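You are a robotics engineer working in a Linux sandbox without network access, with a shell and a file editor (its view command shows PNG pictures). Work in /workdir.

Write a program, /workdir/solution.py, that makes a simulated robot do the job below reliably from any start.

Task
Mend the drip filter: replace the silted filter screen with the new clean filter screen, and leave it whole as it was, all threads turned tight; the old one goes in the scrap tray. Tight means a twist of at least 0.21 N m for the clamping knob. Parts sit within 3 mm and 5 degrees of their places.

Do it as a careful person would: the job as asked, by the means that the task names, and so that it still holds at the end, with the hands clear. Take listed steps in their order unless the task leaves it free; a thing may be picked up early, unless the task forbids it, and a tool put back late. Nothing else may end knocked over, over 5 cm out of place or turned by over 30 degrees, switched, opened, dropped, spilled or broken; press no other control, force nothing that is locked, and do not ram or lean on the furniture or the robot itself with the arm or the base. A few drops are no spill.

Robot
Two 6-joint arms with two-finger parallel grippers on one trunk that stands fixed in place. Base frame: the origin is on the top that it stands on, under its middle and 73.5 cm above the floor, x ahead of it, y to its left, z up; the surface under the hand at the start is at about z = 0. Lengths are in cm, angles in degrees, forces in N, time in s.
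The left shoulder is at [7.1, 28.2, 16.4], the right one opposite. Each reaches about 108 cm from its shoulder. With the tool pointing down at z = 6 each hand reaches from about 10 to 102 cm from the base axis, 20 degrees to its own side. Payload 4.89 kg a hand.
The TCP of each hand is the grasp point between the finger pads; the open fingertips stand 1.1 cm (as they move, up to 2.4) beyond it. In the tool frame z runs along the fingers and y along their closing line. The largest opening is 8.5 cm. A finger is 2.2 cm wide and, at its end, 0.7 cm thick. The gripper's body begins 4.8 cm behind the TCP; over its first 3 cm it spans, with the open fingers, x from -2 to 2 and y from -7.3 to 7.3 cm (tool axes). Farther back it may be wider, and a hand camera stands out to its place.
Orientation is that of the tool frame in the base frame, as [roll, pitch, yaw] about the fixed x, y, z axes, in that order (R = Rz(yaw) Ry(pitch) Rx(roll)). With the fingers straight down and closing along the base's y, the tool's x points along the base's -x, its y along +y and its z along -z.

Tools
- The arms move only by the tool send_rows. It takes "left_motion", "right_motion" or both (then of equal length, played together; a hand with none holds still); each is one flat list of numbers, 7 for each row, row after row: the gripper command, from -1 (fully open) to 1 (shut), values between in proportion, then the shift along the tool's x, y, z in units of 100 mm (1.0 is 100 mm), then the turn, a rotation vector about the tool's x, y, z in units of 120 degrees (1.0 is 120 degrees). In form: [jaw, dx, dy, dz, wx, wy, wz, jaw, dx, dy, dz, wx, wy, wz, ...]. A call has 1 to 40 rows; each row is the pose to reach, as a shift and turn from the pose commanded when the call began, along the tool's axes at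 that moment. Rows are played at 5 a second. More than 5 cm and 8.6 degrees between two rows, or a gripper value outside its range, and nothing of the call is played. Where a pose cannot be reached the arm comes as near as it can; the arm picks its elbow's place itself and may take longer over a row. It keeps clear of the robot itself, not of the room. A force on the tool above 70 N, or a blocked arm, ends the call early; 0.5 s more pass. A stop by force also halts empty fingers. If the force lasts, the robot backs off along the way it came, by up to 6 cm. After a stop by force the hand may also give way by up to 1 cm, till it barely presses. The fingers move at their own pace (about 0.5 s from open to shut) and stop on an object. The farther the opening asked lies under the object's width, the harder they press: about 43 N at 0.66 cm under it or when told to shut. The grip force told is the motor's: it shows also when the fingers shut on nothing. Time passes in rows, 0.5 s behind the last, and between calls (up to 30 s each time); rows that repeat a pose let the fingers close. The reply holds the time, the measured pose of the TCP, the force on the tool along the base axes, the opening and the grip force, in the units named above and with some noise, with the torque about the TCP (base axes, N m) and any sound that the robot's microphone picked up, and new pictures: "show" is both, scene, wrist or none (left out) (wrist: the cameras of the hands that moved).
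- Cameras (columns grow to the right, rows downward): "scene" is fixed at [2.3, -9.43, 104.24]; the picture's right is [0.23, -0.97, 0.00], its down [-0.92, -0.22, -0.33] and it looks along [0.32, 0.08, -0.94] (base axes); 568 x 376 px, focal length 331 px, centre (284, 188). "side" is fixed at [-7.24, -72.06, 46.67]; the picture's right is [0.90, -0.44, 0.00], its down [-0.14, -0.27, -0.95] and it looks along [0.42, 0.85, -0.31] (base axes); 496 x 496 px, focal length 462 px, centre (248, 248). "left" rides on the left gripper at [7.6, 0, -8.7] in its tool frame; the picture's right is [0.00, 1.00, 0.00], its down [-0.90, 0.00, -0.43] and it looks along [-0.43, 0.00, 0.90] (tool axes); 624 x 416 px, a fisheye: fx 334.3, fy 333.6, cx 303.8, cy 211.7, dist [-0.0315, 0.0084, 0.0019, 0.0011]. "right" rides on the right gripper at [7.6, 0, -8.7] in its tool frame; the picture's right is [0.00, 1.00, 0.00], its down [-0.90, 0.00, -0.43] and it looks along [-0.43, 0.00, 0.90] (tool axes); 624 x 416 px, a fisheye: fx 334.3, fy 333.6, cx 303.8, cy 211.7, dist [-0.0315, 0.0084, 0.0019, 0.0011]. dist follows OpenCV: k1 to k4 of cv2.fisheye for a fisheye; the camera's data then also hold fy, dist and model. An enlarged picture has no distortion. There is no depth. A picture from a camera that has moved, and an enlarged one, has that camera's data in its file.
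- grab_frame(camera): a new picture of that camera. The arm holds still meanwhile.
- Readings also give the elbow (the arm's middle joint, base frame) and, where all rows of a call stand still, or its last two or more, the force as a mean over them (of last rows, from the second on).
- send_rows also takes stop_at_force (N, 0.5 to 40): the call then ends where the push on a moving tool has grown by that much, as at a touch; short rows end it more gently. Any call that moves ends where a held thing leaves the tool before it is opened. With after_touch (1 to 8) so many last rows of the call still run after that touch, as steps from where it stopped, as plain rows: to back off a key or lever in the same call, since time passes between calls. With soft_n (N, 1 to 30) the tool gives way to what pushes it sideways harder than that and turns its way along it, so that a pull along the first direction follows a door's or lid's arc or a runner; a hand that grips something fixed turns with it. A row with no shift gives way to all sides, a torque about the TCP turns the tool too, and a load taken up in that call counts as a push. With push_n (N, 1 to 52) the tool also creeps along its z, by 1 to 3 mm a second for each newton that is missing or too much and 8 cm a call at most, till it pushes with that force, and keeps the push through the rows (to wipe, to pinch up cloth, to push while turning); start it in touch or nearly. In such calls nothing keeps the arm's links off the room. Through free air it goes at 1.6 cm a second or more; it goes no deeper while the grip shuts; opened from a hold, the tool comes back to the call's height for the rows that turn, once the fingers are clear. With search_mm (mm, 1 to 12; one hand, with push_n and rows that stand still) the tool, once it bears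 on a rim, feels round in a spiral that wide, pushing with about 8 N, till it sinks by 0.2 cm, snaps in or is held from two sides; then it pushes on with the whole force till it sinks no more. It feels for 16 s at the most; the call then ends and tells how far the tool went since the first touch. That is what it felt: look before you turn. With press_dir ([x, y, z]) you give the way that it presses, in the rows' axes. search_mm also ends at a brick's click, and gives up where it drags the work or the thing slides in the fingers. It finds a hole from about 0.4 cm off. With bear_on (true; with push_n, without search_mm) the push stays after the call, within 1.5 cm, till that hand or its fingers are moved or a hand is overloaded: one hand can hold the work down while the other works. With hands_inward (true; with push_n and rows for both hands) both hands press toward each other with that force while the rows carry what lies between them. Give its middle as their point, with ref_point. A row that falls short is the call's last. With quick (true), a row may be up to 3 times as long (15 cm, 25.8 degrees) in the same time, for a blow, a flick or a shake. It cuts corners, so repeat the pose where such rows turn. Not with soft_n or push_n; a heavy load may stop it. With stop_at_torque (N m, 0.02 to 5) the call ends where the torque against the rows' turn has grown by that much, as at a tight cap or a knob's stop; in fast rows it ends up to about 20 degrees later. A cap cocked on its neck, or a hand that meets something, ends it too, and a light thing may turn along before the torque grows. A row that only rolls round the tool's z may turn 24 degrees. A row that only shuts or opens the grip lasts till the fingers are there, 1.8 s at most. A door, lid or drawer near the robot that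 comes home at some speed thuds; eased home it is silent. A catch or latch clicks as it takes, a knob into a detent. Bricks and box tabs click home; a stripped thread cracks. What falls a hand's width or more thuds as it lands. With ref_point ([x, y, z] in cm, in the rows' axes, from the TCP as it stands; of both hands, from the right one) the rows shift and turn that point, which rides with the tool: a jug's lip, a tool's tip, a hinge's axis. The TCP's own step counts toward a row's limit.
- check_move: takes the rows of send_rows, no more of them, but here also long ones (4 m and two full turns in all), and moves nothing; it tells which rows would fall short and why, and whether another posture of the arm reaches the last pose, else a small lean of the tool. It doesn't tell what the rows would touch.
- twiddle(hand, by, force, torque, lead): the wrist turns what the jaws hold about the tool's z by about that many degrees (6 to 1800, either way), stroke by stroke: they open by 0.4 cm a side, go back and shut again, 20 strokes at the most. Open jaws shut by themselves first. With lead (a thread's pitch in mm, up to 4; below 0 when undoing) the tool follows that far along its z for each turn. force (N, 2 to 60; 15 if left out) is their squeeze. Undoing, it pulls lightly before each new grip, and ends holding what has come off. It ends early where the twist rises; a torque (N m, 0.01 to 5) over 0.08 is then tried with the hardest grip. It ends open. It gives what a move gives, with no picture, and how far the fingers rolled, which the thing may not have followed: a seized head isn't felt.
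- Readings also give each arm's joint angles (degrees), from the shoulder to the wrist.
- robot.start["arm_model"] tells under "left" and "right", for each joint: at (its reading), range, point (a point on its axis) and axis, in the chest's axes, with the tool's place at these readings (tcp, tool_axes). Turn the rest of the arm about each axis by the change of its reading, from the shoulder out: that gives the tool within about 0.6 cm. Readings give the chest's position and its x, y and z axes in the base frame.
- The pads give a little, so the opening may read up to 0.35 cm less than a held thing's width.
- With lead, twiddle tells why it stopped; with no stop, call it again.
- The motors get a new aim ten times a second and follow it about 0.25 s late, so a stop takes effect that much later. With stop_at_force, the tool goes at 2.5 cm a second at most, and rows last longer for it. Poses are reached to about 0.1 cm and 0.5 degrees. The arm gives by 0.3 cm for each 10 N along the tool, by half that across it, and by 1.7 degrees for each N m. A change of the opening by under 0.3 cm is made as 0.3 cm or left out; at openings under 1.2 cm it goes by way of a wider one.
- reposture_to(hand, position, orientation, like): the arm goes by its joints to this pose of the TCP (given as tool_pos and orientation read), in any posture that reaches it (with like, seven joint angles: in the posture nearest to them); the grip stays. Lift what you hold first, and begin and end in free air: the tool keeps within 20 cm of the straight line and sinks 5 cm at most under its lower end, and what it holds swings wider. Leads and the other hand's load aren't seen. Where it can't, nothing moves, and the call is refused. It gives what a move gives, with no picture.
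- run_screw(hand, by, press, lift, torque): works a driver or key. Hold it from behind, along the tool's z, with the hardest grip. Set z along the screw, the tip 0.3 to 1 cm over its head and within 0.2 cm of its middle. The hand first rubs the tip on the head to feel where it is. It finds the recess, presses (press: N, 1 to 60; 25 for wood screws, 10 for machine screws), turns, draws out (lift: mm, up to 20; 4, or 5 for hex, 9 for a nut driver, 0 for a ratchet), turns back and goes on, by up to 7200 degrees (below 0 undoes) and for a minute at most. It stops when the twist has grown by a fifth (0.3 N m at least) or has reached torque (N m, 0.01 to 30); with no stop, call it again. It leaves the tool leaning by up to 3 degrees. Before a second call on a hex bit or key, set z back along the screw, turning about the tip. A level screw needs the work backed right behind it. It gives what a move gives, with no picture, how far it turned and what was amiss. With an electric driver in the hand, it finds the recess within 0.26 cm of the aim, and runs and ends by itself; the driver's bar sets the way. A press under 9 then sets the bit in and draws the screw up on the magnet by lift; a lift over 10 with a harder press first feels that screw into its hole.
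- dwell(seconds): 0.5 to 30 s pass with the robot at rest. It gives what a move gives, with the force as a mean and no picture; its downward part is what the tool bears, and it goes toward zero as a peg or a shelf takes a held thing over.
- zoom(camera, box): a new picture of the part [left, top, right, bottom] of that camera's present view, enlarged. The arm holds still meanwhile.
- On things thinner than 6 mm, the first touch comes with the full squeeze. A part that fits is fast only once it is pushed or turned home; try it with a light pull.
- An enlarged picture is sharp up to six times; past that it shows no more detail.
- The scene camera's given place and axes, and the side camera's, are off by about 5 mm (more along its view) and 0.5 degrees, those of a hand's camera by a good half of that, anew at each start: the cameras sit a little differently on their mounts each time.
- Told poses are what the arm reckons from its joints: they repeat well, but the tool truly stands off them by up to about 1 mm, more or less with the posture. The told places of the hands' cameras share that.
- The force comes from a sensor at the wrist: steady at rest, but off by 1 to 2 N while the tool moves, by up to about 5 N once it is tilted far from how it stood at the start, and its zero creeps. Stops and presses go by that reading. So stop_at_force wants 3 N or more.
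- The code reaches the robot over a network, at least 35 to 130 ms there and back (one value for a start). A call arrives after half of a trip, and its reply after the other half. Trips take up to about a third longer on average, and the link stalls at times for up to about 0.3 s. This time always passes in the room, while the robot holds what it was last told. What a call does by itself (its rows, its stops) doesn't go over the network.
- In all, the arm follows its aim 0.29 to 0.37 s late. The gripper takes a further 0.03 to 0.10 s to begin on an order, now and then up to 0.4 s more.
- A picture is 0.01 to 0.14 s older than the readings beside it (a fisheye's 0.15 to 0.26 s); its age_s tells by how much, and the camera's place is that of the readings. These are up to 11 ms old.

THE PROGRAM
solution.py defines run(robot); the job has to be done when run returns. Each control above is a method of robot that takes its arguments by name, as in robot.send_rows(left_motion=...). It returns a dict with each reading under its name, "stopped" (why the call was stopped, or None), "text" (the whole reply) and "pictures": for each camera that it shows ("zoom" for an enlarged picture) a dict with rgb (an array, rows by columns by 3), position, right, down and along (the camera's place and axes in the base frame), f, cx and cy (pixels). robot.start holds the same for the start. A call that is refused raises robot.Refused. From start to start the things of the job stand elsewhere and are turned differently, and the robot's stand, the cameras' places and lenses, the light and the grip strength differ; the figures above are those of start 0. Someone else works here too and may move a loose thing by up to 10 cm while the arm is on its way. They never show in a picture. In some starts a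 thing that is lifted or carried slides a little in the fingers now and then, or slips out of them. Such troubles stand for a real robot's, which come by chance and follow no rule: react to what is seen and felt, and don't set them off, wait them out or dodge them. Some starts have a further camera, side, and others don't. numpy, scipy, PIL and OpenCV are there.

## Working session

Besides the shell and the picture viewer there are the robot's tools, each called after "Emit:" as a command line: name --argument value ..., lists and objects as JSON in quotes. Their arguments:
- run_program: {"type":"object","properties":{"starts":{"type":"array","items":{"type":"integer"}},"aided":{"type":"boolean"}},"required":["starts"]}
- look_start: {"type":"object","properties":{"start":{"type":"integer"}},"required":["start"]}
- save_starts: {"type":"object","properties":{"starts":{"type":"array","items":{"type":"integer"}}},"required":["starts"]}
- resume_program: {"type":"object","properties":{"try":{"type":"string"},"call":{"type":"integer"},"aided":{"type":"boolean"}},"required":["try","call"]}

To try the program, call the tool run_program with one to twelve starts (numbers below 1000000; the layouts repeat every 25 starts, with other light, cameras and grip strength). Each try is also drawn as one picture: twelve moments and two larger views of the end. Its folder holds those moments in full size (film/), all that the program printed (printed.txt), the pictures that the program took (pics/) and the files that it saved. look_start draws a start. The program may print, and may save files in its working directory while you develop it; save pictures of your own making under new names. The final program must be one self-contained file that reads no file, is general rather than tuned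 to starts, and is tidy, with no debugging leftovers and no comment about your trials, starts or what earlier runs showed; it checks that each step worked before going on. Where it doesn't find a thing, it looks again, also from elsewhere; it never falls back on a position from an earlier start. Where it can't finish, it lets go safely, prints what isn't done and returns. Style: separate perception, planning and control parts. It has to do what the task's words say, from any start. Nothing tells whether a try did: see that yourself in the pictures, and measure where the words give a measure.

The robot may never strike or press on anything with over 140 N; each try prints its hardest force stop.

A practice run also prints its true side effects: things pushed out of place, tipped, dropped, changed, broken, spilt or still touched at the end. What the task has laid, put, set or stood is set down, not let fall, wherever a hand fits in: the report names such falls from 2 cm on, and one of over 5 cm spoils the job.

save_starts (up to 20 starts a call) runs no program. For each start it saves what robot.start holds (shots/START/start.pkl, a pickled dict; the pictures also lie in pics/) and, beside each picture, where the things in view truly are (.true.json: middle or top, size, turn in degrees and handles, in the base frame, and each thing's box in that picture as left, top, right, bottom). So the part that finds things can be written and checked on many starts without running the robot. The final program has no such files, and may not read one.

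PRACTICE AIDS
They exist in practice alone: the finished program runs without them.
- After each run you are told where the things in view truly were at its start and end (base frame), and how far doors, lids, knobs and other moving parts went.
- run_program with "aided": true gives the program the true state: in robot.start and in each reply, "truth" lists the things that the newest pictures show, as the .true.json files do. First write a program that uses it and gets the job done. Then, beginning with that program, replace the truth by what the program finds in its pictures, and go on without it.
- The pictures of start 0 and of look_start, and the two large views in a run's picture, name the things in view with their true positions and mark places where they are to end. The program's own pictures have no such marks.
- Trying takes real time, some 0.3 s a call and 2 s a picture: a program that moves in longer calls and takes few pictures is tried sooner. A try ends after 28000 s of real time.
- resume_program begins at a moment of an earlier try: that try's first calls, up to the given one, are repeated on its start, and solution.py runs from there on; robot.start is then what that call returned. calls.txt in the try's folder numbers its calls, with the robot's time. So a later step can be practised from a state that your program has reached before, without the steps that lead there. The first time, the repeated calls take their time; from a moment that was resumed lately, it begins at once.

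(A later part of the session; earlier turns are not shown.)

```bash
            steps.append(("take the hand clear", self.withdraw))
        print("Not done: " + "; ".join(name for name, _ in steps) if steps else "The filter is mended.")


def run(robot):
    Job(robot).do()
EOF
python3 - <<'EOF'
p='/workdir/src/50_arm.py'; s=open(p).read()
s=s.replace('''    def is_at(self, goal, slack):''','''    def raise_to(self, z):
        if self.aim.p[2] < z - 0.3:
            self.move(Pose(at_height(self.aim.p, z), self.aim.R), pace=3.0)

    def is_at(self, goal, slack):''')
s=s.replace('''        z = self.safe_z(self.arm.aim.R)
        if self.arm.aim.p[2] < z - 0.3:
            self.arm.move(Pose(at_height(self.arm.aim.p, z), self.arm.aim.R), pace=3.0)
''','''        self.arm.raise_to(self.safe_z(self.arm.aim.R))
''')
open(p,'w').write(s)
p='/workdir/dev/trace.py'; s=open(p).read()
s=s.replace("'take stand_at put_on_rod unscrew start_thread run_down tighten'","'pick_up set_down put_on_rod unscrew start_thread run_down tighten recover'")
s=s.replace("lambda s,r,z:'%s underside %s rod %s F %s'%(r,s.underside(),","lambda s,r,*a:'%s underside %s rod %s F %s'%(r,s.pilot.load_pose.p,")
a=s.index("_wrap(Arm,'mean_twist'"); b=s.index("_wrap(Scout,'is_bare")
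s=s[:a]+'''_wrap(Arm,'twist_to',lambda s,r,n:'%s rolled %s'%(r,_S['last'].get('fingers rolled')))
_wrapf('fit_anyhow',lambda r,v,sh,*a: '#%d %s %.2f ev %.0f col %.2f %s tilt %.1f hd %.0f %s'%(_S['n'],sh.name,r.score,r.evidence,max(colour_share(x,sh,r.pose)[0] for x in v),sh.middle(r.pose),r.pose.tilt,heading_of(r.pose.axis),_err(sh,r.pose)))
'''+s[b:]
s=s.replace("r=_Robot(robot); j=_S['job']=Job(r)","r=_Robot(robot); j=_S['job']=Job(r); j.robot=r")
s=s.replace("' '.join('%.2f%s'%(f.score,sh.middle(f.pose).round(1)) for f in r[:3])","' '.join('%.2f%s'%(f.score,sh.middle(f.pose).round(1)) for f in r[:3])+' true %s'%(_S['truth'].get(_TN[sh.name]) or {}).get('centre')")
open(p,'w').write(s)
EOF
cat > dev/t11.py <<'EOF'
src=open('/workdir/dev/t8.py').read().split("def one")[0]; exec(src)
def one(c):
    s,n,name=c; sh=PARTS[name]; e=L(s,n); t=truth(e,TN[name]); v=V(e)
    e1=L(s,1); v1=View(e1['pic'],None,e['gain'])
    B=Bench(); B.board,B.board_half=find_board(v1); B.head=Pose(*e['head']); B.tray=find_plan(v1,TRAY_PLAN,0.8)
    lf=find_leaflet(v1,B.board.p[0]+np.abs(B.board.R[0,:2])@B.board_half-1)
    if lf is not None: B.add_leaflet(lf)
    t0=time.time(); F=sightings(v,sh,B.open_ground(),lying=True); t1=time.time()
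    d=[np.linalg.norm(sh.middle(f.pose)-t['centre']) for f in F]
    k=int(np.argmin(d)) if d else -1
    return '%s %s #%d %s tilt %d %s rank %d err %s scores %s %.1fs'%('BAD' if k!=0 or d[k]>2 else '   ',s,n,name,t['tilt'],t['centre'],k,sh.middle(F[k].pose)-t['centre'] if F else None,np.array([f.score for f in F[:4]]),t1-t0)
for r in Pool(2).map(one,cases):
    if r[:3]=='BAD' or 'tilt 0 ' not in r: print(r)
EOF
OMP_NUM_THREADS=1 python3 dev/t11.py
```

```text
    1 #13 clean screen tilt 90 [27.4, 28.6, 2.6] rank 0 err [ 0.   -0.37  0.1 ] scores [0.72 0.34 0.33 0.26] 1.9s
BAD 1 #27 housing tilt 90 [23.4, 2.9, 3.7] rank 4 err [29.77 22.27 -0.89] scores [0.38 0.38 0.29 0.22] 1.9s
    1 #34 pressure cone tilt 153 [52.9, 0.4, 1.2] rank 0 err [ 0.36 -0.24 -0.4 ] scores [0.57 0.56 0.56] 0.3s
    1 #41 silted screen tilt 180 [45.6, -22.3, 5.3] rank 0 err [-0.06 -0.17  0.  ] scores [0.74 0.28 0.19 0.16] 1.8s
BAD 3 #20 clamping knob tilt 180 [43.7, 27.0, 1.7] rank 1 err [-0.08 -0.2  -0.  ] scores [0.89 0.89 0.22 0.22] 0.5s
BAD 3 #27 housing tilt 90 [39.6, -11.1, 3.7] rank 10 err [18.81 -3.1   1.45] scores [0.4  0.4  0.36 0.36] 1.9s
BAD 3 #34 pressure cone tilt 180 [42.5, 35.3, 1.7] rank 1 err [-0.02  0.5  -0.  ] scores [0.52 0.52] 0.3s
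    6 #13 clean screen tilt 90 [55.8, 13.4, 1.7] rank 0 err [-0.52 -0.36  0.1 ] scores [0.48 0.38 0.33 0.28] 1.8s
    6 #20 clamping knob tilt 90 [39.8, 24.8, 2.5] rank 0 err [ 0.43 -0.17 -0.8 ] scores [0.42 0.17 0.32] 0.4s
BAD 6 #27 housing tilt 0 [40.1, 11.6, 6.1] rank 10 err [20.95 15.95 -0.95] scores [0.27 0.24 0.27 0.18] 1.8s
BAD 6 #41 silted screen tilt 0 [32.2, -5.1, 5.3] rank 10 err [18.24 -5.3  -1.3 ] scores [0.36 0.31 0.2  0.19] 1.8s
BAD 8 #20 clamping knob tilt 0 [42.8, -11.5, 1.7] rank 2 err [-0.1  -0.19 -0.  ] scores [0.72 0.72 0.72 0.23] 0.6s
BAD 8 #27 housing tilt 0 [20.7, -6.2, 6.1] rank 8 err [33.35 -8.62 -3.29] scores [0.41 0.4  0.4  0.39] 1.8s
BAD 8 #41 silted screen tilt 90 [38.2, -9.8, 2.6] rank 4 err [-13.98   5.45   2.3 ] scores [0.27 0.18 0.18 0.15] 1.9s
BAD 10 #13 clean screen tilt 0 [21.7, -2.1, 4.9] rank 1 err [-0.01 -0.01 -0.  ] scores [0.81 0.8  0.37 0.38] 1.7s
BAD 10 #27 housing tilt 81 [12.3, 20.9, 3.5] rank 5 err [41.35  7.39 -0.69] scores [0.42 0.41 0.33 0.27] 1.8s
BAD 10 #40 silted screen tilt 74 [38.5, -26.8, 4.1] rank 0 err [11.98 51.47 -2.3 ] scores [0.37 0.18 0.16 0.14] 1.8s
    12 #13 clean screen tilt 90 [21.3, -13.6, 2.6] rank 0 err [0.04 0.18 0.1 ] scores [0.54 0.38 0.35 0.55] 1.8s
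BAD 12 #20 clamping knob tilt 0 [44.9, 22.7, 1.7] rank 1 err [-0.14 -0.04 -0.  ] scores [0.86 0.86 0.33 0.33] 0.7s
BAD 12 #27 housing tilt 0 [27.3, 27.6, 6.1] rank 5 err [27.8  -0.27 -3.29] scores [0.3  0.29 0.27 0.2 ] 1.9s
BAD 12 #41 silted screen tilt 0 [37.1, -31.8, 7.4] rank 4 err [17.41 15.15 -5.6 ] scores [0.21 0.17 0.17 0.17] 1.8s
BAD 19 #27 housing tilt 180 [44.5, 32.9, 6.1] rank 9 err [13.33 -4.2  -3.29] scores [0.4  0.39 0.33 0.33] 1.7s
BAD 19 #41 silted screen tilt 90 [40.2, -18.7, 3.0] rank 9 err [15.33  6.3   1.  ] scores [0.29 0.23 0.23 0.19] 1.7s
BAD 20 #13 clean screen tilt 0 [20.0, 25.0, 4.9] rank 1 err [-0.12  0.   -0.  ] scores [0.86 0.85 0.34 0.32] 1.7s
```

```bash
cd /workdir; ls; wc -l src/*.py dev/*.py; cat build.sh; cat src/00*.py src/10_geometry.py
```

```text
__pycache__
build.sh
cl.sh
dev
mont.py
pics
runs
shots
solution.py
src
src_bak1
start0
tab.py
v
   197 src/10_geometry.py
   246 src/20_vision.py
   213 src/30_things.py
   327 src/40_plan.py
   185 src/50_arm.py
   177 src/60_scout.py
   286 src/70_job.py
    83 src/80_run.py
    12 dev/col.py
    12 dev/devlog.py
    51 dev/dims.py
    29 dev/dims2.py
    43 dev/dims3.py
    97 dev/e1.py
    25 dev/e2.py
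    18 dev/env.py
    70 dev/lib0.py
     4 dev/shapes0.py
     6 dev/show.py
    18 dev/t1.py
    12 dev/t10.py
    13 dev/t11.py
    29 dev/t2.py
     5 dev/t3.py
    14 dev/t4.py
    16 dev/t5.py
    15 dev/t6.py
    14 dev/t7.py
    35 dev/t8.py
     8 dev/t9.py
    60 dev/trace.py
    30 dev/x1.py
    23 dev/x2.py
    34 dev/x3.py
  2407 total
#!/bin/bash
# usage: build.sh files... -> solution.py
cat "$@" > /workdir/solution.py; python3 -m py_compile /workdir/solution.py && wc -l /workdir/solution.py
"""Replaces the screen of a drip filter.

The filter is a stack on a threaded rod: screen, pressure cone, housing, clamping knob.
The left arm takes the stack apart, lays the silted screen in the scrap tray, builds the
stack up again round the clean screen and tightens the knob. Lengths are in cm.
"""
import contextlib
import itertools
from dataclasses import dataclass, field, replace

import cv2
import numpy as np
from scipy.optimize import least_squares
from scipy.spatial.transform import Rotation

# ======================================================================================
# Geometry, and what is known of the parts
# ======================================================================================

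UP = np.array([0.0, 0.0, 1.0])


class Trouble(Exception):
    """A step that did not work."""


def unit(v):
    v = np.asarray(v, float)
    return v / np.maximum(np.linalg.norm(v, axis=-1, keepdims=True), 1e-9)


def rotation(degrees_vector):
    return Rotation.from_rotvec(np.asarray(degrees_vector, float), degrees=True).as_matrix()


def rotation_vector(matrix):
    return Rotation.from_matrix(matrix).as_rotvec(degrees=True)


def rotation_onto(a, b):
    """The least rotation that takes the direction a to the direction b."""
    normal = np.cross(a, b)
    if np.linalg.norm(normal) < 1e-9:
        return np.eye(3) if np.dot(a, b) > 0 else rotation(180 * unit(np.cross(a, [0.6, 0.8, 0.1])))
    return rotation(unit(normal) * angle_between(a, b))


def angle_between(a, b):
    return float(np.degrees(np.arccos(np.clip(np.dot(unit(a), unit(b)), -1, 1))))


def heading(degrees):
    return np.array([np.cos(np.radians(degrees)), np.sin(np.radians(degrees)), 0.0])


def heading_of(v):
    return float(np.degrees(np.arctan2(v[1], v[0])))


def at_height(point, z):
    return np.array([point[0], point[1], z], float)


def level_distance(a, b):
    return float(np.hypot(a[0] - b[0], a[1] - b[1]))


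@dataclass
class Pose:
    p: np.ndarray
    R: np.ndarray = field(default_factory=lambda: np.eye(3))

    def __matmul__(self, other):
        return Pose(self.p + self.R @ other.p, self.R @ other.R)

    def inverse(self):
        return Pose(-self.R.T @ self.p, self.R.T)

    def apply(self, points):
        return np.asarray(points, float) @ self.R.T + self.p

    def shifted(self, shift):
        return Pose(self.p + np.asarray(shift, float), self.R)

    def turned(self, matrix, about):
        return Pose(about + matrix @ (self.p - about), matrix @ self.R)

    def toward(self, other, share):
        turn = rotation_vector(self.R.T @ other.R)
        return Pose(self.p + share * (other.p - self.p), self.R @ rotation(share * turn))

    @property
    def axis(self):
        return self.R[:, 2]

    @property
    def tilt(self):
        return angle_between(self.axis, UP)


@dataclass(eq=False)
class Shape:
    """A round part. Its frame stands at the middle of its underside, z along its axis."""
    name: str
    colour: str
    profile: tuple      # its outside, as (radius, height) from the bottom up
    rims: tuple         # circular edges that show in pictures, as (radius, height)
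    bore: float = 0.0
    seat: float = 0.0   # height of its underside when it is in its place
    grip: float = 0.0   # how far over its underside the TCP holds it from above
    pinch: float = 0.0  # how far over its underside it is pinched when it has fallen over
    lobes: float = 0.0  # relative depth of six lobes round the outside

    @property
    def height(self):
        return self.profile[-1][1]

    @property
    def radius(self):
        return max(r for r, _ in self.profile)

    @property
    def is_long(self):
        return self.height > 2 * self.radius

    def middle(self, pose):
        return pose.apply([0, 0, self.height / 2])

    def top(self, pose):
        return pose.apply([0, 0, self.height])

    def posed(self, middle, axis, spin=0.0):
        R = rotation_onto(UP, unit(axis)) @ rotation(spin * UP)
        return Pose(np.asarray(middle, float) - R[:, 2] * self.height / 2, R)

    def flipped(self, pose):
        return pose.turned(rotation(180 * pose.R[:, 0]), self.middle(pose))

    def wall(self, heights):
        return np.interp(heights, [h for _, h in self.profile], [r for r, _ in self.profile])

    def lobed(self, radius, angles):
        return radius * (1 + self.lobes * np.cos(6 * angles) * (radius > self.radius / 1.5))

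    def ring(self, radius, height, angles):
        r = self.lobed(radius, angles)
        return np.stack([r * np.cos(angles), r * np.sin(angles), height + 0 * angles], axis=1)

    def outline(self, count=24):
        angles = np.linspace(0, 2 * np.pi, count, endpoint=False)
        return np.concatenate([self.ring(r, h, angles) for r, h in self.profile])

    def edges(self, eye, count=72):
        """Points on the rims, and on the flanks if the eye looks from the side; and the edges' directions."""
        angles = (np.arange(count) + 0.5) * 2 * np.pi / count
        points = np.concatenate([self.ring(r, h, angles) for r, h in self.rims])
        directions = unit(np.concatenate([self.ring(r, h, angles + 0.01) for r, h in self.rims]) - points)
        off_axis = np.hypot(eye[0], eye[1])
        if self.lobes or off_axis < max(abs(eye[2] - self.height / 2), 2 * self.radius):
            return points, directions
        heights = np.repeat(np.linspace(0.1, self.height - 0.1, int(5 * self.height)), 2)
        grazing = np.arctan2(eye[1], eye[0]) + np.resize([-1, 1], len(heights)) * np.arccos(self.radius / off_axis)
        flanks, ahead = (self.ring(self.wall(h), h, grazing) for h in (heights, heights + 0.01))
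        return np.concatenate([points, flanks]), np.concatenate([directions, unit(ahead - flanks)])

    def contains(self, points, skin=0.015):
        r, h = np.hypot(points[..., 0], points[..., 1]), points[..., 2]
        wall = self.lobed(self.wall(h), np.arctan2(points[..., 1], points[..., 0])) if self.lobes else self.wall(h)
        return (h > skin) & (h < self.height - skin) & (r < wall - skin) & (r > self.bore + skin)


KNOB = Shape("clamping knob", "orange", ((1.045, 0), (1.045, 0.37), (1.712, 0.38), (1.69, 1.48), (1.612, 1.6)),
             ((0.434, 1.6), (1.612, 1.6), (1.712, 0.38), (1.045, 0), (0.517, 0)),
             bore=0.434, seat=16.7, grip=2.55, pinch=0.75, lobes=0.107)
HOUSING = Shape("housing", "dark", ((2.796, 0), (2.812, 9.89), (2.408, 10.3)),
                ((0.473, 10.3), (2.408, 10.3), (2.812, 9.89), (2.796, 0), (2.48, 0)),
                bore=0.473, seat=6.4, grip=8.2, pinch=7.6)
CONE = Shape("pressure cone", "yellow", ((1.703, 0), (1.703, 0.896), (1.102, 1.6)),
             ((0.463, 1.6), (1.102, 1.6), (1.703, 0.896), (1.703, 0), (0.62, 0)),
             bore=0.463, seat=14.4, grip=2.5, pinch=0.5)
CLEAN, SILTED = (Shape(name, colour,
                       ((1.79, 0), (1.79, 1.165), (1.70, 1.17), (1.70, 6.83), (1.794, 6.835), (1.80, 7.94), (1.76, 8)),
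                       ((0.459, 8), (1.80, 7.94), (1.794, 6.835), (1.79, 1.165), (1.79, 0), (0.615, 0), (0.459, 0)),
                       bore=0.459, seat=6.4, grip=7.5, pinch=6.0)
                 for name, colour in (("clean screen", "blue"), ("silted screen", "brown")))
ROD = Shape("rod", "pale", ((0.39, 0), (0.39, 11.41), (0.30, 11.5)), ((0.30, 11.5), (0.39, 11.41)), seat=6.4)
CUP = Shape("cup of the filter head", "dark", ((3.4, 0), (3.4, 1.5)), ((3.4, 1.5), (2.95, 1.5)), bore=2.95, seat=6.4)
KNOB_BORE = replace(KNOB, rims=KNOB.rims[:1])

ROD_TIP = ROD.seat + ROD.height
PITCH = 0.125
BOARD_TOP, PLATE_TOP, TRAY_FLOOR, TRAY_RIM = 0.9, 1.4, 1.3, 3.4
PLATE_HALF, TRAY_HALF = np.array([10.5, 5.5]), np.array([6.5, 5.5])
PIPE_HEIGHT, PIPE_REACH, COLLAR_PLACE, COLLAR_RADIUS = 4.3, 11.4, 7.2, 1.7
LEAFLET_WIDTH = 42.0

cat: 'src/00*.py': No such file or directory
```

```bash
cd /workdir; cat src/20_vision.py
```

```text
# ======================================================================================
# Perception: cameras and the fitting of shapes to edges
# ======================================================================================


FAINT_EDGE = 10.0
WOOD_RGB = np.array([205.0, 175.0, 113.0])
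COLOURS = {  # ranges of hue, saturation and value, once the board's wood shows as WOOD_RGB
    "wood": [((31, 68), (0.17, 0.68), (0.35, 2))],
    "green": [((78, 170), (0.10, 0.6), (0.25, 2))],
    "blue": [((195, 245), (0.25, 2), (0.12, 2))],
    "red": [((-20, 12), (0.45, 2), (0.2, 2))],
    "orange": [((11, 30), (0.4, 2), (0.42, 2)), ((11, 41), (0.68, 2), (0.5, 2))],
    "yellow": [((43, 66), (0.7, 2), (0.3, 2))],
    "brown": [((5, 42), (0.3, 2), (-1, 0.42))],
    "dark": [((-90, 330), (-1, 0.12), (-1, 0.58)), ((-90, 70), (-1, 0.36), (-1, 0.5)), ((-90, 330), (-1, 2), (-1, 0.2))],
    "pale": [((-90, 330), (-1, 0.11), (0.45, 2)), ((-90, 70), (-1, 0.18), (0.45, 2)), ((180, 330), (-1, 0.22), (0.45, 2))],
}


def camera_pose(picture):
    axes = np.array([picture["right"], picture["down"], picture["along"]], float).T
    return Pose(np.array(picture["position"], float), Rotation.from_matrix(axes).as_matrix())


class View:
    """A picture with its camera. `mount` is the true camera's pose in the told one's frame."""

    def __init__(self, picture, mount=None, gain=1.0):
        self.picture, self.mount, self.gain = picture, mount, gain
        self.rgb = picture["rgb"]
        self.told = camera_pose(picture)
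        self.pose = self.told if mount is None else self.told @ mount
        self.focal = np.array([picture["f"], picture.get("fy", picture["f"])], float)
        self.centre = np.array([picture["cx"], picture["cy"]], float)
        self.dist = np.array(picture["dist"], float) if picture.get("model") == "fisheye" else None
        self.size = np.array(self.rgb.shape[1::-1])
        self.smooth = cv2.GaussianBlur(self.rgb.astype(np.float32), (0, 0), 1.0)
        self._tensors, self._colours = {}, {}

    def shrunk(self, factor):
        """The same view with fewer pixels."""
        rgb = cv2.resize(self.rgb, None, fx=factor, fy=factor, interpolation=cv2.INTER_AREA)
        (f, fy), (cx, cy) = self.focal * factor, (self.centre + 0.5) * factor - 0.5
        return View({**self.picture, "rgb": rgb, "f": f, "fy": fy, "cx": cx, "cy": cy}, self.mount, self.gain)

    def _bend(self, angle):
        return angle * (1 + sum(k * angle ** (2 * i + 2) for i, k in enumerate(self.dist)))

    def project(self, points, pose=None):
        pose = pose or self.pose
        q = (np.asarray(points, float) - pose.p) @ pose.R
        if self.dist is None:
            flat = q[..., :2] / np.maximum(q[..., 2:], 0.1)
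        else:
            r = np.maximum(np.linalg.norm(q[..., :2], axis=-1, keepdims=True), 1e-9)
            flat = q[..., :2] / r * self._bend(np.minimum(np.arctan2(r, q[..., 2:]), 1.5))
        return self.centre + self.focal * flat

    def rays(self, pixels):
        flat = (np.asarray(pixels, float) - self.centre) / self.focal
        r = np.maximum(np.linalg.norm(flat, axis=-1, keepdims=True), 1e-9)
        if self.dist is None:
            angle = np.arctan(r)
        else:
            table = np.linspace(0, 1.5, 600)
            angle = np.interp(r, self._bend(table), table)
        return np.concatenate([flat / r * np.sin(angle), np.cos(angle)], axis=-1) @ self.pose.R.T

    def on_level(self, pixels, z):
        rays = self.rays(pixels)
        return self.pose.p + rays * (z - self.pose.p[2]) / np.minimum(rays[..., 2:], -1e-3)

    def shows(self, pixels, margin=3):
        return np.all((pixels >= margin) & (pixels < self.size - margin), axis=-1)

    def scale_at(self, point):
        """Pixels per cm at a point."""
        return self.focal[0] / np.linalg.norm(point - self.pose.p)

    def edge_tensor(self, blur):
        """The direction of the colour gradient as (cos 2a, sin 2a), fading where it is faint."""
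        if blur not in self._tensors:
            dx, dy = (cv2.Scharr(self.smooth, cv2.CV_32F, *order) / 32 for order in ((1, 0), (0, 1)))
            xx, yy, xy = (cv2.GaussianBlur((a * b).sum(axis=2), (0, 0), blur)
                          for a, b in ((dx, dx), (dy, dy), (dx, dy)))
            self._tensors[blur] = np.dstack([xx - yy, 2 * xy]) / (xx + yy + FAINT_EDGE / blur)[..., None]
        return self._tensors[blur]

    def colour(self, name):
        """For each pixel, how well it matches a named colour, from 0 to 1."""
        if name not in self._colours:
            hsv = cv2.cvtColor((self.smooth * self.gain / 255).astype(np.float32), cv2.COLOR_RGB2HSV)
            hsv[..., 0] = (hsv[..., 0] + 60) % 360 - 60
            depths = [np.minimum(hsv - low, high - hsv) for low, high in np.transpose(COLOURS[name], (0, 2, 1))]
            matches = np.clip(0.5 + np.array(depths) / (5, 0.08, 0.1), 0, 1).prod(axis=-1)
            self._colours[name] = matches.max(axis=0).astype(np.float32)
        return self._colours[name]


def sample(image, pixels):
    pixels = np.asarray(pixels, np.float32)
    grid = pixels.reshape(len(pixels), -1, 2)
    values = cv2.remap(image, grid[..., 0], grid[..., 1], cv2.INTER_LINEAR, borderMode=cv2.BORDER_CONSTANT)
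    return values.reshape(pixels.shape[:-1] + image.shape[2:])


def unhidden(points, eye, solids):
    """Which points the eye sees past the solids, given as (shape, pose)."""
    steps = np.geomspace(0.05, 11.0, 28)
    along = points[:, None] + steps[None, :, None] * unit(eye - points)[:, None]
    seen = np.ones(len(points), bool)
    for shape, pose in solids:
        seen &= ~shape.contains(pose.inverse().apply(along)).any(axis=1)
    return seen


def seen_edges(view, shape, pose, others=()):
    """The shape's edge points that show in a view: in its frame, as pixels, and their normals."""
    local, directions = shape.edges(pose.inverse().apply(view.pose.p))
    points = pose.apply(local)
    pixels = view.project(points)
    along = (view.project(pose.apply(local + 0.01 * directions)) - pixels) / 0.01
    keep = view.shows(pixels) & (np.linalg.norm(along, axis=1) > 0.35 * view.scale_at(shape.middle(pose)))
    keep[keep] = unhidden(points[keep], view.pose.p, [(shape, pose), *others])
    return local[keep], pixels[keep], unit(np.stack([along[keep, 1], -along[keep, 0]], axis=1))


def edge_agreement(view, pixels, normals, blur):
    """For each pixel: near 1 on an edge that runs as expected, 0 on none, -1 on one across."""
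    expected = np.stack([normals[:, 0] ** 2 - normals[:, 1] ** 2, 2 * normals[:, 0] * normals[:, 1]], axis=1)
    return (sample(view.edge_tensor(blur), pixels) * expected).sum(axis=-1)


def snap_to_edges(view, pixels, normals, reach):
    """The edges found along the normals, and how far to trust each."""
    offsets = np.arange(-reach - 1, reach + 1.01, 0.5)
    colours = sample(view.smooth, pixels[:, None] + offsets[None, :, None] * normals[:, None])
    slope = np.linalg.norm(colours[:, 2:] - colours[:, :-2], axis=2)
    offsets = offsets[2:-2]
    before, here, after = slope[:, :-2], slope[:, 1:-1], slope[:, 2:]
    merit = np.sqrt(here) * np.exp(-0.5 * (offsets / reach) ** 2) * ((here > before) & (here >= after))
    pick = (np.arange(len(pixels)), merit.argmax(axis=1))
    bend = np.minimum(before[pick] - 2 * here[pick] + after[pick], -1e-6)
    offset = offsets[pick[1]] + 0.25 * np.clip((before[pick] - after[pick]) / bend, -1, 1)
    found = pixels + offset[:, None] * normals
    trust = np.minimum(here[pick] / 8, 1) * (merit[pick] > 0)
    return found, trust * np.clip(edge_agreement(view, found, normals, 1.0) * 2, 0, 1)


@dataclass
class Fit:
    pose: Pose
    score: float = 0.0  # the share of the expected edge points that lie where the pose puts them
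    count: int = 0      # how many such points are expected

    @property
    def evidence(self):
        return (self.score - 0.45) * self.count


def nudged(shape, pose, change):
    """The pose after a shift along the base's axes and a turn about the shape's own."""
    return pose.turned(rotation(pose.R @ change[3:]), shape.middle(pose)).shifted(change[:3])


def scored(views, shape, pose, others=()):
    hits = []
    for view in views:
        _, pixels, normals = seen_edges(view, shape, pose, others)
        if len(pixels) < 30:
            return Fit(pose)
        found, trust = snap_to_edges(view, pixels, normals, 4)
        slack = max(1.2, 0.025 * view.scale_at(shape.middle(pose)))
        hits.extend(trust * np.exp(-0.5 * (np.linalg.norm(found - pixels, axis=1) / slack) ** 2))
    return Fit(pose, float(np.mean(hits)), len(hits))


def refine(views, shape, pose, freedom, others=(), reaches=(10, 6, 4, 3)):
    """Draws a pose onto the edges. `freedom` holds how far each of its six numbers may be off."""
    freedom = np.asarray(freedom, float)
    first, change = pose, np.zeros(6)
    for reach in reaches:
        terms = []
        for view in views:
            local, pixels, normals = seen_edges(view, shape, pose, others)
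            if len(local) < 30:
                return Fit(pose)
            terms.append((view, local, normals, *snap_to_edges(view, pixels, normals, reach)))

        def misfit(scaled):
            trial = nudged(shape, first, scaled * freedom)
            gaps = [((view.project(trial.apply(local)) - found) * normals).sum(axis=1) * trust
                    for view, local, normals, found, trust in terms]
            gaps = np.concatenate(gaps) / (reach / 4)
            return np.concatenate([np.sign(gaps) * np.sqrt(np.log1p(gaps ** 2)), 2 * scaled])

        change = least_squares(misfit, change, max_nfev=8).x
        pose = nudged(shape, first, change * freedom)
    return scored(views, shape, pose, others)


def agreement(view, shape, pose, shifts, others=(), blur=3.0):
    """How well the edges in a view agree with the pose, after each of many small shifts."""
    local, _, normals = seen_edges(view, shape, pose, others)
    if len(local) < 30:
        return np.full(len(shifts), -1.0)
    return edge_agreement(view, view.project(pose.apply(local) + shifts[:, None]), normals, blur).mean(axis=1)


def colour_share(view, shape, pose, shifts=np.zeros((1, 3))):
    """How much of the shape's two ends has the shape's colour, after each of the shifts."""
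    angles = np.linspace(0, 2 * np.pi, 8, endpoint=False)
    ends = np.concatenate([shape.ring(0.55 * shape.radius, h, angles) for h in (0.3, shape.height - 0.3)])
    return sample(view.colour(shape.colour), view.project(pose.apply(ends) + shifts[:, None])).mean(axis=1)


def peaks(places, scores, count, apart, least=-np.inf):
    """The indices of the best scores at places that lie apart."""
    scores, found = scores.copy(), []
    while len(found) < count and scores.max() > least:
        found.append(int(scores.argmax()))
        scores[np.linalg.norm(places - places[found[-1]], axis=1) < apart] = -np.inf
    return found


def best_of(candidates, count):
    """The poses of the best of some (merit, pose)."""
    return [pose for _, pose in sorted(candidates, key=lambda candidate: -candidate[0])[:count]]


def shift_grid(first, second, half, step):
    steps = np.arange(-half, half + step / 2, step)
    return np.array([a * np.asarray(first) + b * np.asarray(second) for a in steps for b in steps])


def best_fit(view, shape, guesses, shifts, freedom, others=(), tries=3):
    """The best fit near any of the guesses."""
    candidates = []
    for guess in guesses:
        merits = agreement(view, shape, guess, shifts, others)
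        candidates += [(merits[i], guess.shifted(shifts[i])) for i in peaks(shifts, merits, 2, 0.25)]
    return max((refine([view], shape, pose, freedom, others) for pose in best_of(candidates, tries)),
               key=lambda fit: fit.score)
```

```bash
cd /workdir; cat src/30_things.py
```

```text
# ======================================================================================
# Perception: the things on the bench
# ======================================================================================

BENCH = ((4.0, 64.0), (-48.0, 66.0))  # where things are looked for: the ranges of x and y


def grid(xs, ys, z=0.0):
    return np.array([(x, y, z) for x in xs for y in ys], float)


def bench_grid(step):
    return grid(*(np.arange(low, high, step) for low, high in BENCH))


def white_balance(view):
    """The gain that gives the board, the commonest warm colour on the bench, its known look."""
    colours = sample(view.smooth, view.project(bench_grid(1.0)))
    hue, saturation, _ = cv2.cvtColor(colours[None] / 255, cv2.COLOR_RGB2HSV)[0].T
    warm = colours[(hue > 20) & (hue < 52) & (saturation > 0.28)]
    if len(warm) < 200:
        raise Trouble("the board is not in view")
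    return WOOD_RGB / np.median(warm, axis=0)


def largest_patch(view, colour, z, step=0.4):
    """The points of the bench, at that height, that make up the largest patch of a colour."""
    xs, ys = (np.arange(low, high, step) for low, high in BENCH)
    points = grid(xs, ys, z).reshape(len(xs), len(ys), 3)
    mask = (sample(view.colour(colour), view.project(points)) > 0.5).astype(np.uint8)
    count, labels = cv2.connectedComponents(cv2.morphologyEx(mask, cv2.MORPH_OPEN, np.ones((3, 3))))
    if count < 2:
        return points[:0, 0]
    return points[labels == 1 + np.bincount(labels.ravel())[1:].argmax()]


def find_board(view):
    """The board's middle and half sizes."""
    patch = largest_patch(view, "wood", BOARD_TOP)
    if len(patch) < 5000:
        raise Trouble("the board is not in view")
    middle, size, yaw = cv2.minAreaRect(patch[:, :2].astype(np.float32))
    return Pose(at_height(middle, 0), rotation(yaw * UP)), np.array(size) / 2


def match_plan(view, plan, places, yaws):
    """Scores a plan of (colour, weight, points) at each place; returns the scores and best yaws."""
    scores = [sum(weight * sample(view.colour(colour), view.project(places[:, None] + turned)).mean(axis=1)
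                  for colour, weight, points in plan for turned in [points @ rotation(yaw * UP).T])
              for yaw in yaws]
    return np.max(scores, axis=0), np.asarray(yaws)[np.argmax(scores, axis=0)]


def find_plan(view, plan, least):
    """Where a thing stands that looks the same after half a turn; None if it is not in view."""
    places = bench_grid(1.25)
    scores, yaws = match_plan(view, plan, places, np.arange(0, 180, 12))
    best = scores.argmax()
    places = places[best] + shift_grid([1, 0, 0], [0, 1, 0], 2.0, 0.2)
    scores, yaws = match_plan(view, plan, places, yaws[best] + np.arange(-14, 15, 2))
    if scores.max() < least:
        return None
    near_best = scores > scores.max() - 0.01
    return Pose(places[near_best].mean(axis=0), rotation(yaws[near_best].mean() * UP))


def frame_of(half, z):
    """Points round a rectangle."""
    steps = np.linspace(-1, 1, 7)
    return np.concatenate([grid(steps * half[0], (-half[1], half[1]), z), grid((-half[0], half[0]), steps * half[1], z)])


def mirrored(values):
    return [sign * value for value in values for sign in (-1, 1)]


HEAD_PLAN = (
    ("blue", 0.4, grid(mirrored([COLLAR_PLACE - 0.6, COLLAR_PLACE, COLLAR_PLACE + 0.6]), (-1.1, 0, 1.1), PIPE_HEIGHT + 0.6)),
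    ("pale", 0.6, grid(np.linspace(-9.8, 9.8, 9), mirrored([3.8, 4.9]), PLATE_TOP)),
    ("pale", -0.5, frame_of(PLATE_HALF + 0.9, BOARD_TOP)),
)
TRAY_PLAN = (
    ("red", 1.0, frame_of(TRAY_HALF - 0.6, TRAY_RIM)),
    ("red", -0.6, frame_of(TRAY_HALF + 0.7, TRAY_RIM)),
)


def find_leaflet(view, board_end):
    """The middle of the foot of the pale leaflet that stands behind the board."""
    xs, ys = np.arange(board_end, board_end + 16, 0.5), np.arange(*BENCH[1], 0.5)
    pale = sample(view.colour("pale"), view.project(grid(xs, ys).reshape(len(xs), len(ys), 3)))
    span = int(LEAFLET_WIDTH / 0.5)
    first = np.convolve(pale.sum(axis=0), np.ones(span), "valid").argmax()
    rows = pale[:, first:first + span].mean(axis=1) > 0.35
    return np.array([xs[rows.argmax()] - 0.5, ys[first] + LEAFLET_WIDTH / 2, 0]) if rows.any() else None


def spins(shape, step=12):
    return range(0, 60, step) if shape.lobes else (0,)


def spun(shape, pose):
    return [Pose(pose.p, pose.R @ rotation(spin * UP)) for spin in spins(shape)]


def fit_near(view, shape, pose, reach, rise=0.0, tilt=0.0, others=()):
    """The shape within `reach` of a pose, on the level; `rise` and `tilt` are its other play."""
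    step = max(0.06, min(4.0 / view.scale_at(shape.middle(pose)), 0.3), reach / 20)
    shifts = shift_grid([1, 0, 0], [0, 1, 0], reach, step)
    freedom = (0.5, 0.5, rise, tilt, tilt, 10 * bool(shape.lobes))
    return best_fit(view, shape, spun(shape, pose), shifts, freedom, others)


def fit_held(view, shape, tool, expected):
    """A part in the fingers, which may have slid along the pads or swung between them."""
    shifts = shift_grid(tool.R[:, 0], tool.R[:, 2], 1.6, 0.1)
    shifts = np.concatenate([shifts + side * tool.R[:, 1] for side in (-0.1, 0, 0.1)])
    guesses = [guess.turned(rotation(swing * tool.R[:, 1]), tool.p)
               for guess in spun(shape, expected) for swing in (0, -5, 5, -11, 11, -18, 18)]
    return best_fit(view, shape, guesses, shifts, (0.3, 0.3, 0.3, 4, 4, 10 * bool(shape.lobes)), tries=4)


def all_axes():
    """Directions all round, closest together where they are level."""
    return [UP, -UP] + [np.cos(np.radians(tilt)) * UP + np.sin(np.radians(tilt)) * heading(yaw)
                        for tilt, step in ((15, 60), (40, 30), (68, 20), (90, 10), (112, 20), (140, 30), (165, 60))
                        for yaw in range(0, 360, step)]


def fit_anyhow(views, shape, middle, reach, others=()):
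    """The shape in any posture near a point, from several views."""
    size = np.hypot(shape.height, 2 * shape.radius)
    coarse = [view.shrunk(min(1.0, 90 / size / view.scale_at(middle))) for view in views]
    first, step = coarse[0], 2.0 / coarse[0].scale_at(middle)

    def slid(views, pose, shifts):
        merits = sum(agreement(view, shape, pose, shifts, others, 2.0) + 0.4 * colour_share(view, shape, pose, shifts)
                     for view in views)
        return merits.max(), pose.shifted(shifts[merits.argmax()])

    across = shift_grid(*rotation_onto(UP, unit(middle - first.pose.p))[:, :2].T, reach, step)
    guesses = [shape.posed(middle, axis, spin) for axis in all_axes() for spin in spins(shape, 20)]
    poses = best_of([slid([first], guess, across) for guess in guesses], 40)
    depths = np.arange(-4, 4, step)[:, None]
    poses = best_of([slid(coarse, pose, depths * unit(shape.middle(pose) - first.pose.p)) for pose in poses], 10)
    freedom = (1, 1, 1, 20, 20, 15 * bool(shape.lobes))
    fits = [refine(coarse, shape, pose, freedom, others, (8, 6, 4, 3)) for pose in poses]
    poses = best_of([(fit.evidence, fit.pose) for fit in fits], 3)
    poses += [shape.flipped(pose) for pose in poses[:2]]
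    return max((refine(views, shape, pose, freedom, others, (14, 10, 6, 4, 3)) for pose in poses),
               key=lambda fit: fit.evidence if fit.count else -np.inf)


def solve_mount(sightings, first_guess):
    """The camera's error on its mount, and the knob's top, from (view, pixel) sightings of it."""
    def unpack(x):
        return Pose(x[:3], rotation(x[3:6])), at_height(x[6:], KNOB.seat + KNOB.height)

    def misfit(x):
        mount, top = unpack(x)
        gaps = [(view.project(top, view.told @ mount) - pixel) / view.scale_at(top) for view, pixel in sightings]
        return np.concatenate([np.ravel(gaps) / 0.012, x[:3] / 0.3, x[3:6] / 0.35])

    result = least_squares(misfit, np.concatenate([np.zeros(6), first_guess[:2]]))
    return *unpack(result.x), 0.012 * float(np.sqrt(np.mean(result.fun[:-6] ** 2)))


def sightings(view, shape, places, lying=False):
    """Fits of the part resting at any of the places, as far as a wide picture tells; best first."""
    angles = np.linspace(0, 2 * np.pi, 6, endpoint=False)
    ends = np.concatenate([shape.ring(0.6 * shape.radius, h, angles) for h in (0.6, shape.height - 0.3)])
    body = np.concatenate([shape.ring(0.6 * shape.radius, share * shape.height, angles) for share in (0.35, 0.65)])
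    postures = [(Pose(np.zeros(3)), [0])]
    if lying and shape.is_long:
        postures.append((shape.posed(shape.radius * UP, heading(0)), np.arange(0, 180, 12)))
    fits = []
    for posture, yaws in postures:
        inside = posture.apply(np.concatenate([ends, body]))
        plan = ((shape.colour, 1.0, posture.apply(ends)), *((name, -0.5, inside) for name in ("wood", "green", "red")))
        scores, turns = match_plan(view, plan, places, yaws)
        for i in peaks(places, scores, 6, 2.5, 0.0):
            fits.append(fit_near(view, shape, Pose(places[i], rotation(turns[i] * UP)) @ posture, 1.6))
    return sorted(fits, key=lambda fit: -fit.score * (0.3 + colour_share(view, shape, fit.pose)[0]))


class Eye:
    """A hand's camera, with what has been learnt of its mount and its colours."""

    def __init__(self, robot, arm):
        self.robot, self.arm = robot, arm
        self.lens = View(robot.start["pictures"][arm.side])
        self.in_tool = arm.pose.inverse() @ self.lens.told
        self.mount, self.gain = None, 1.0

    def _view(self, reply, name):
        """The reply's picture, with the camera's place reckoned from the tool's reading."""
        picture = reply["pictures"][name]
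        place = self.arm.pose.p - camera_pose(picture).R @ self.in_tool.inverse().p
        return View({**picture, "position": place}, self.mount, self.gain)

    def wide(self):
        return self._view(self.robot.grab_frame(camera=self.arm.side), self.arm.side)

    def close_up(self, points, margin):
        """An enlarged picture of the points, with a margin in cm round them."""
        camera = self.arm.pose @ self.in_tool
        pixels = self.lens.project(points, camera)
        margin *= self.lens.focal[0] / np.linalg.norm(points - camera.p, axis=1).min()
        half = int(np.clip(np.ptp(pixels, axis=0).max() / 2 + margin, 52, self.lens.size.min() / 2))
        u, v = np.clip((pixels.min(axis=0) + pixels.max(axis=0)) / 2, half, self.lens.size - half).astype(int).tolist()
        return self._view(self.robot.zoom(camera=self.arm.side, box=[u - half, v - half, u + half, v + half]), "zoom")
```

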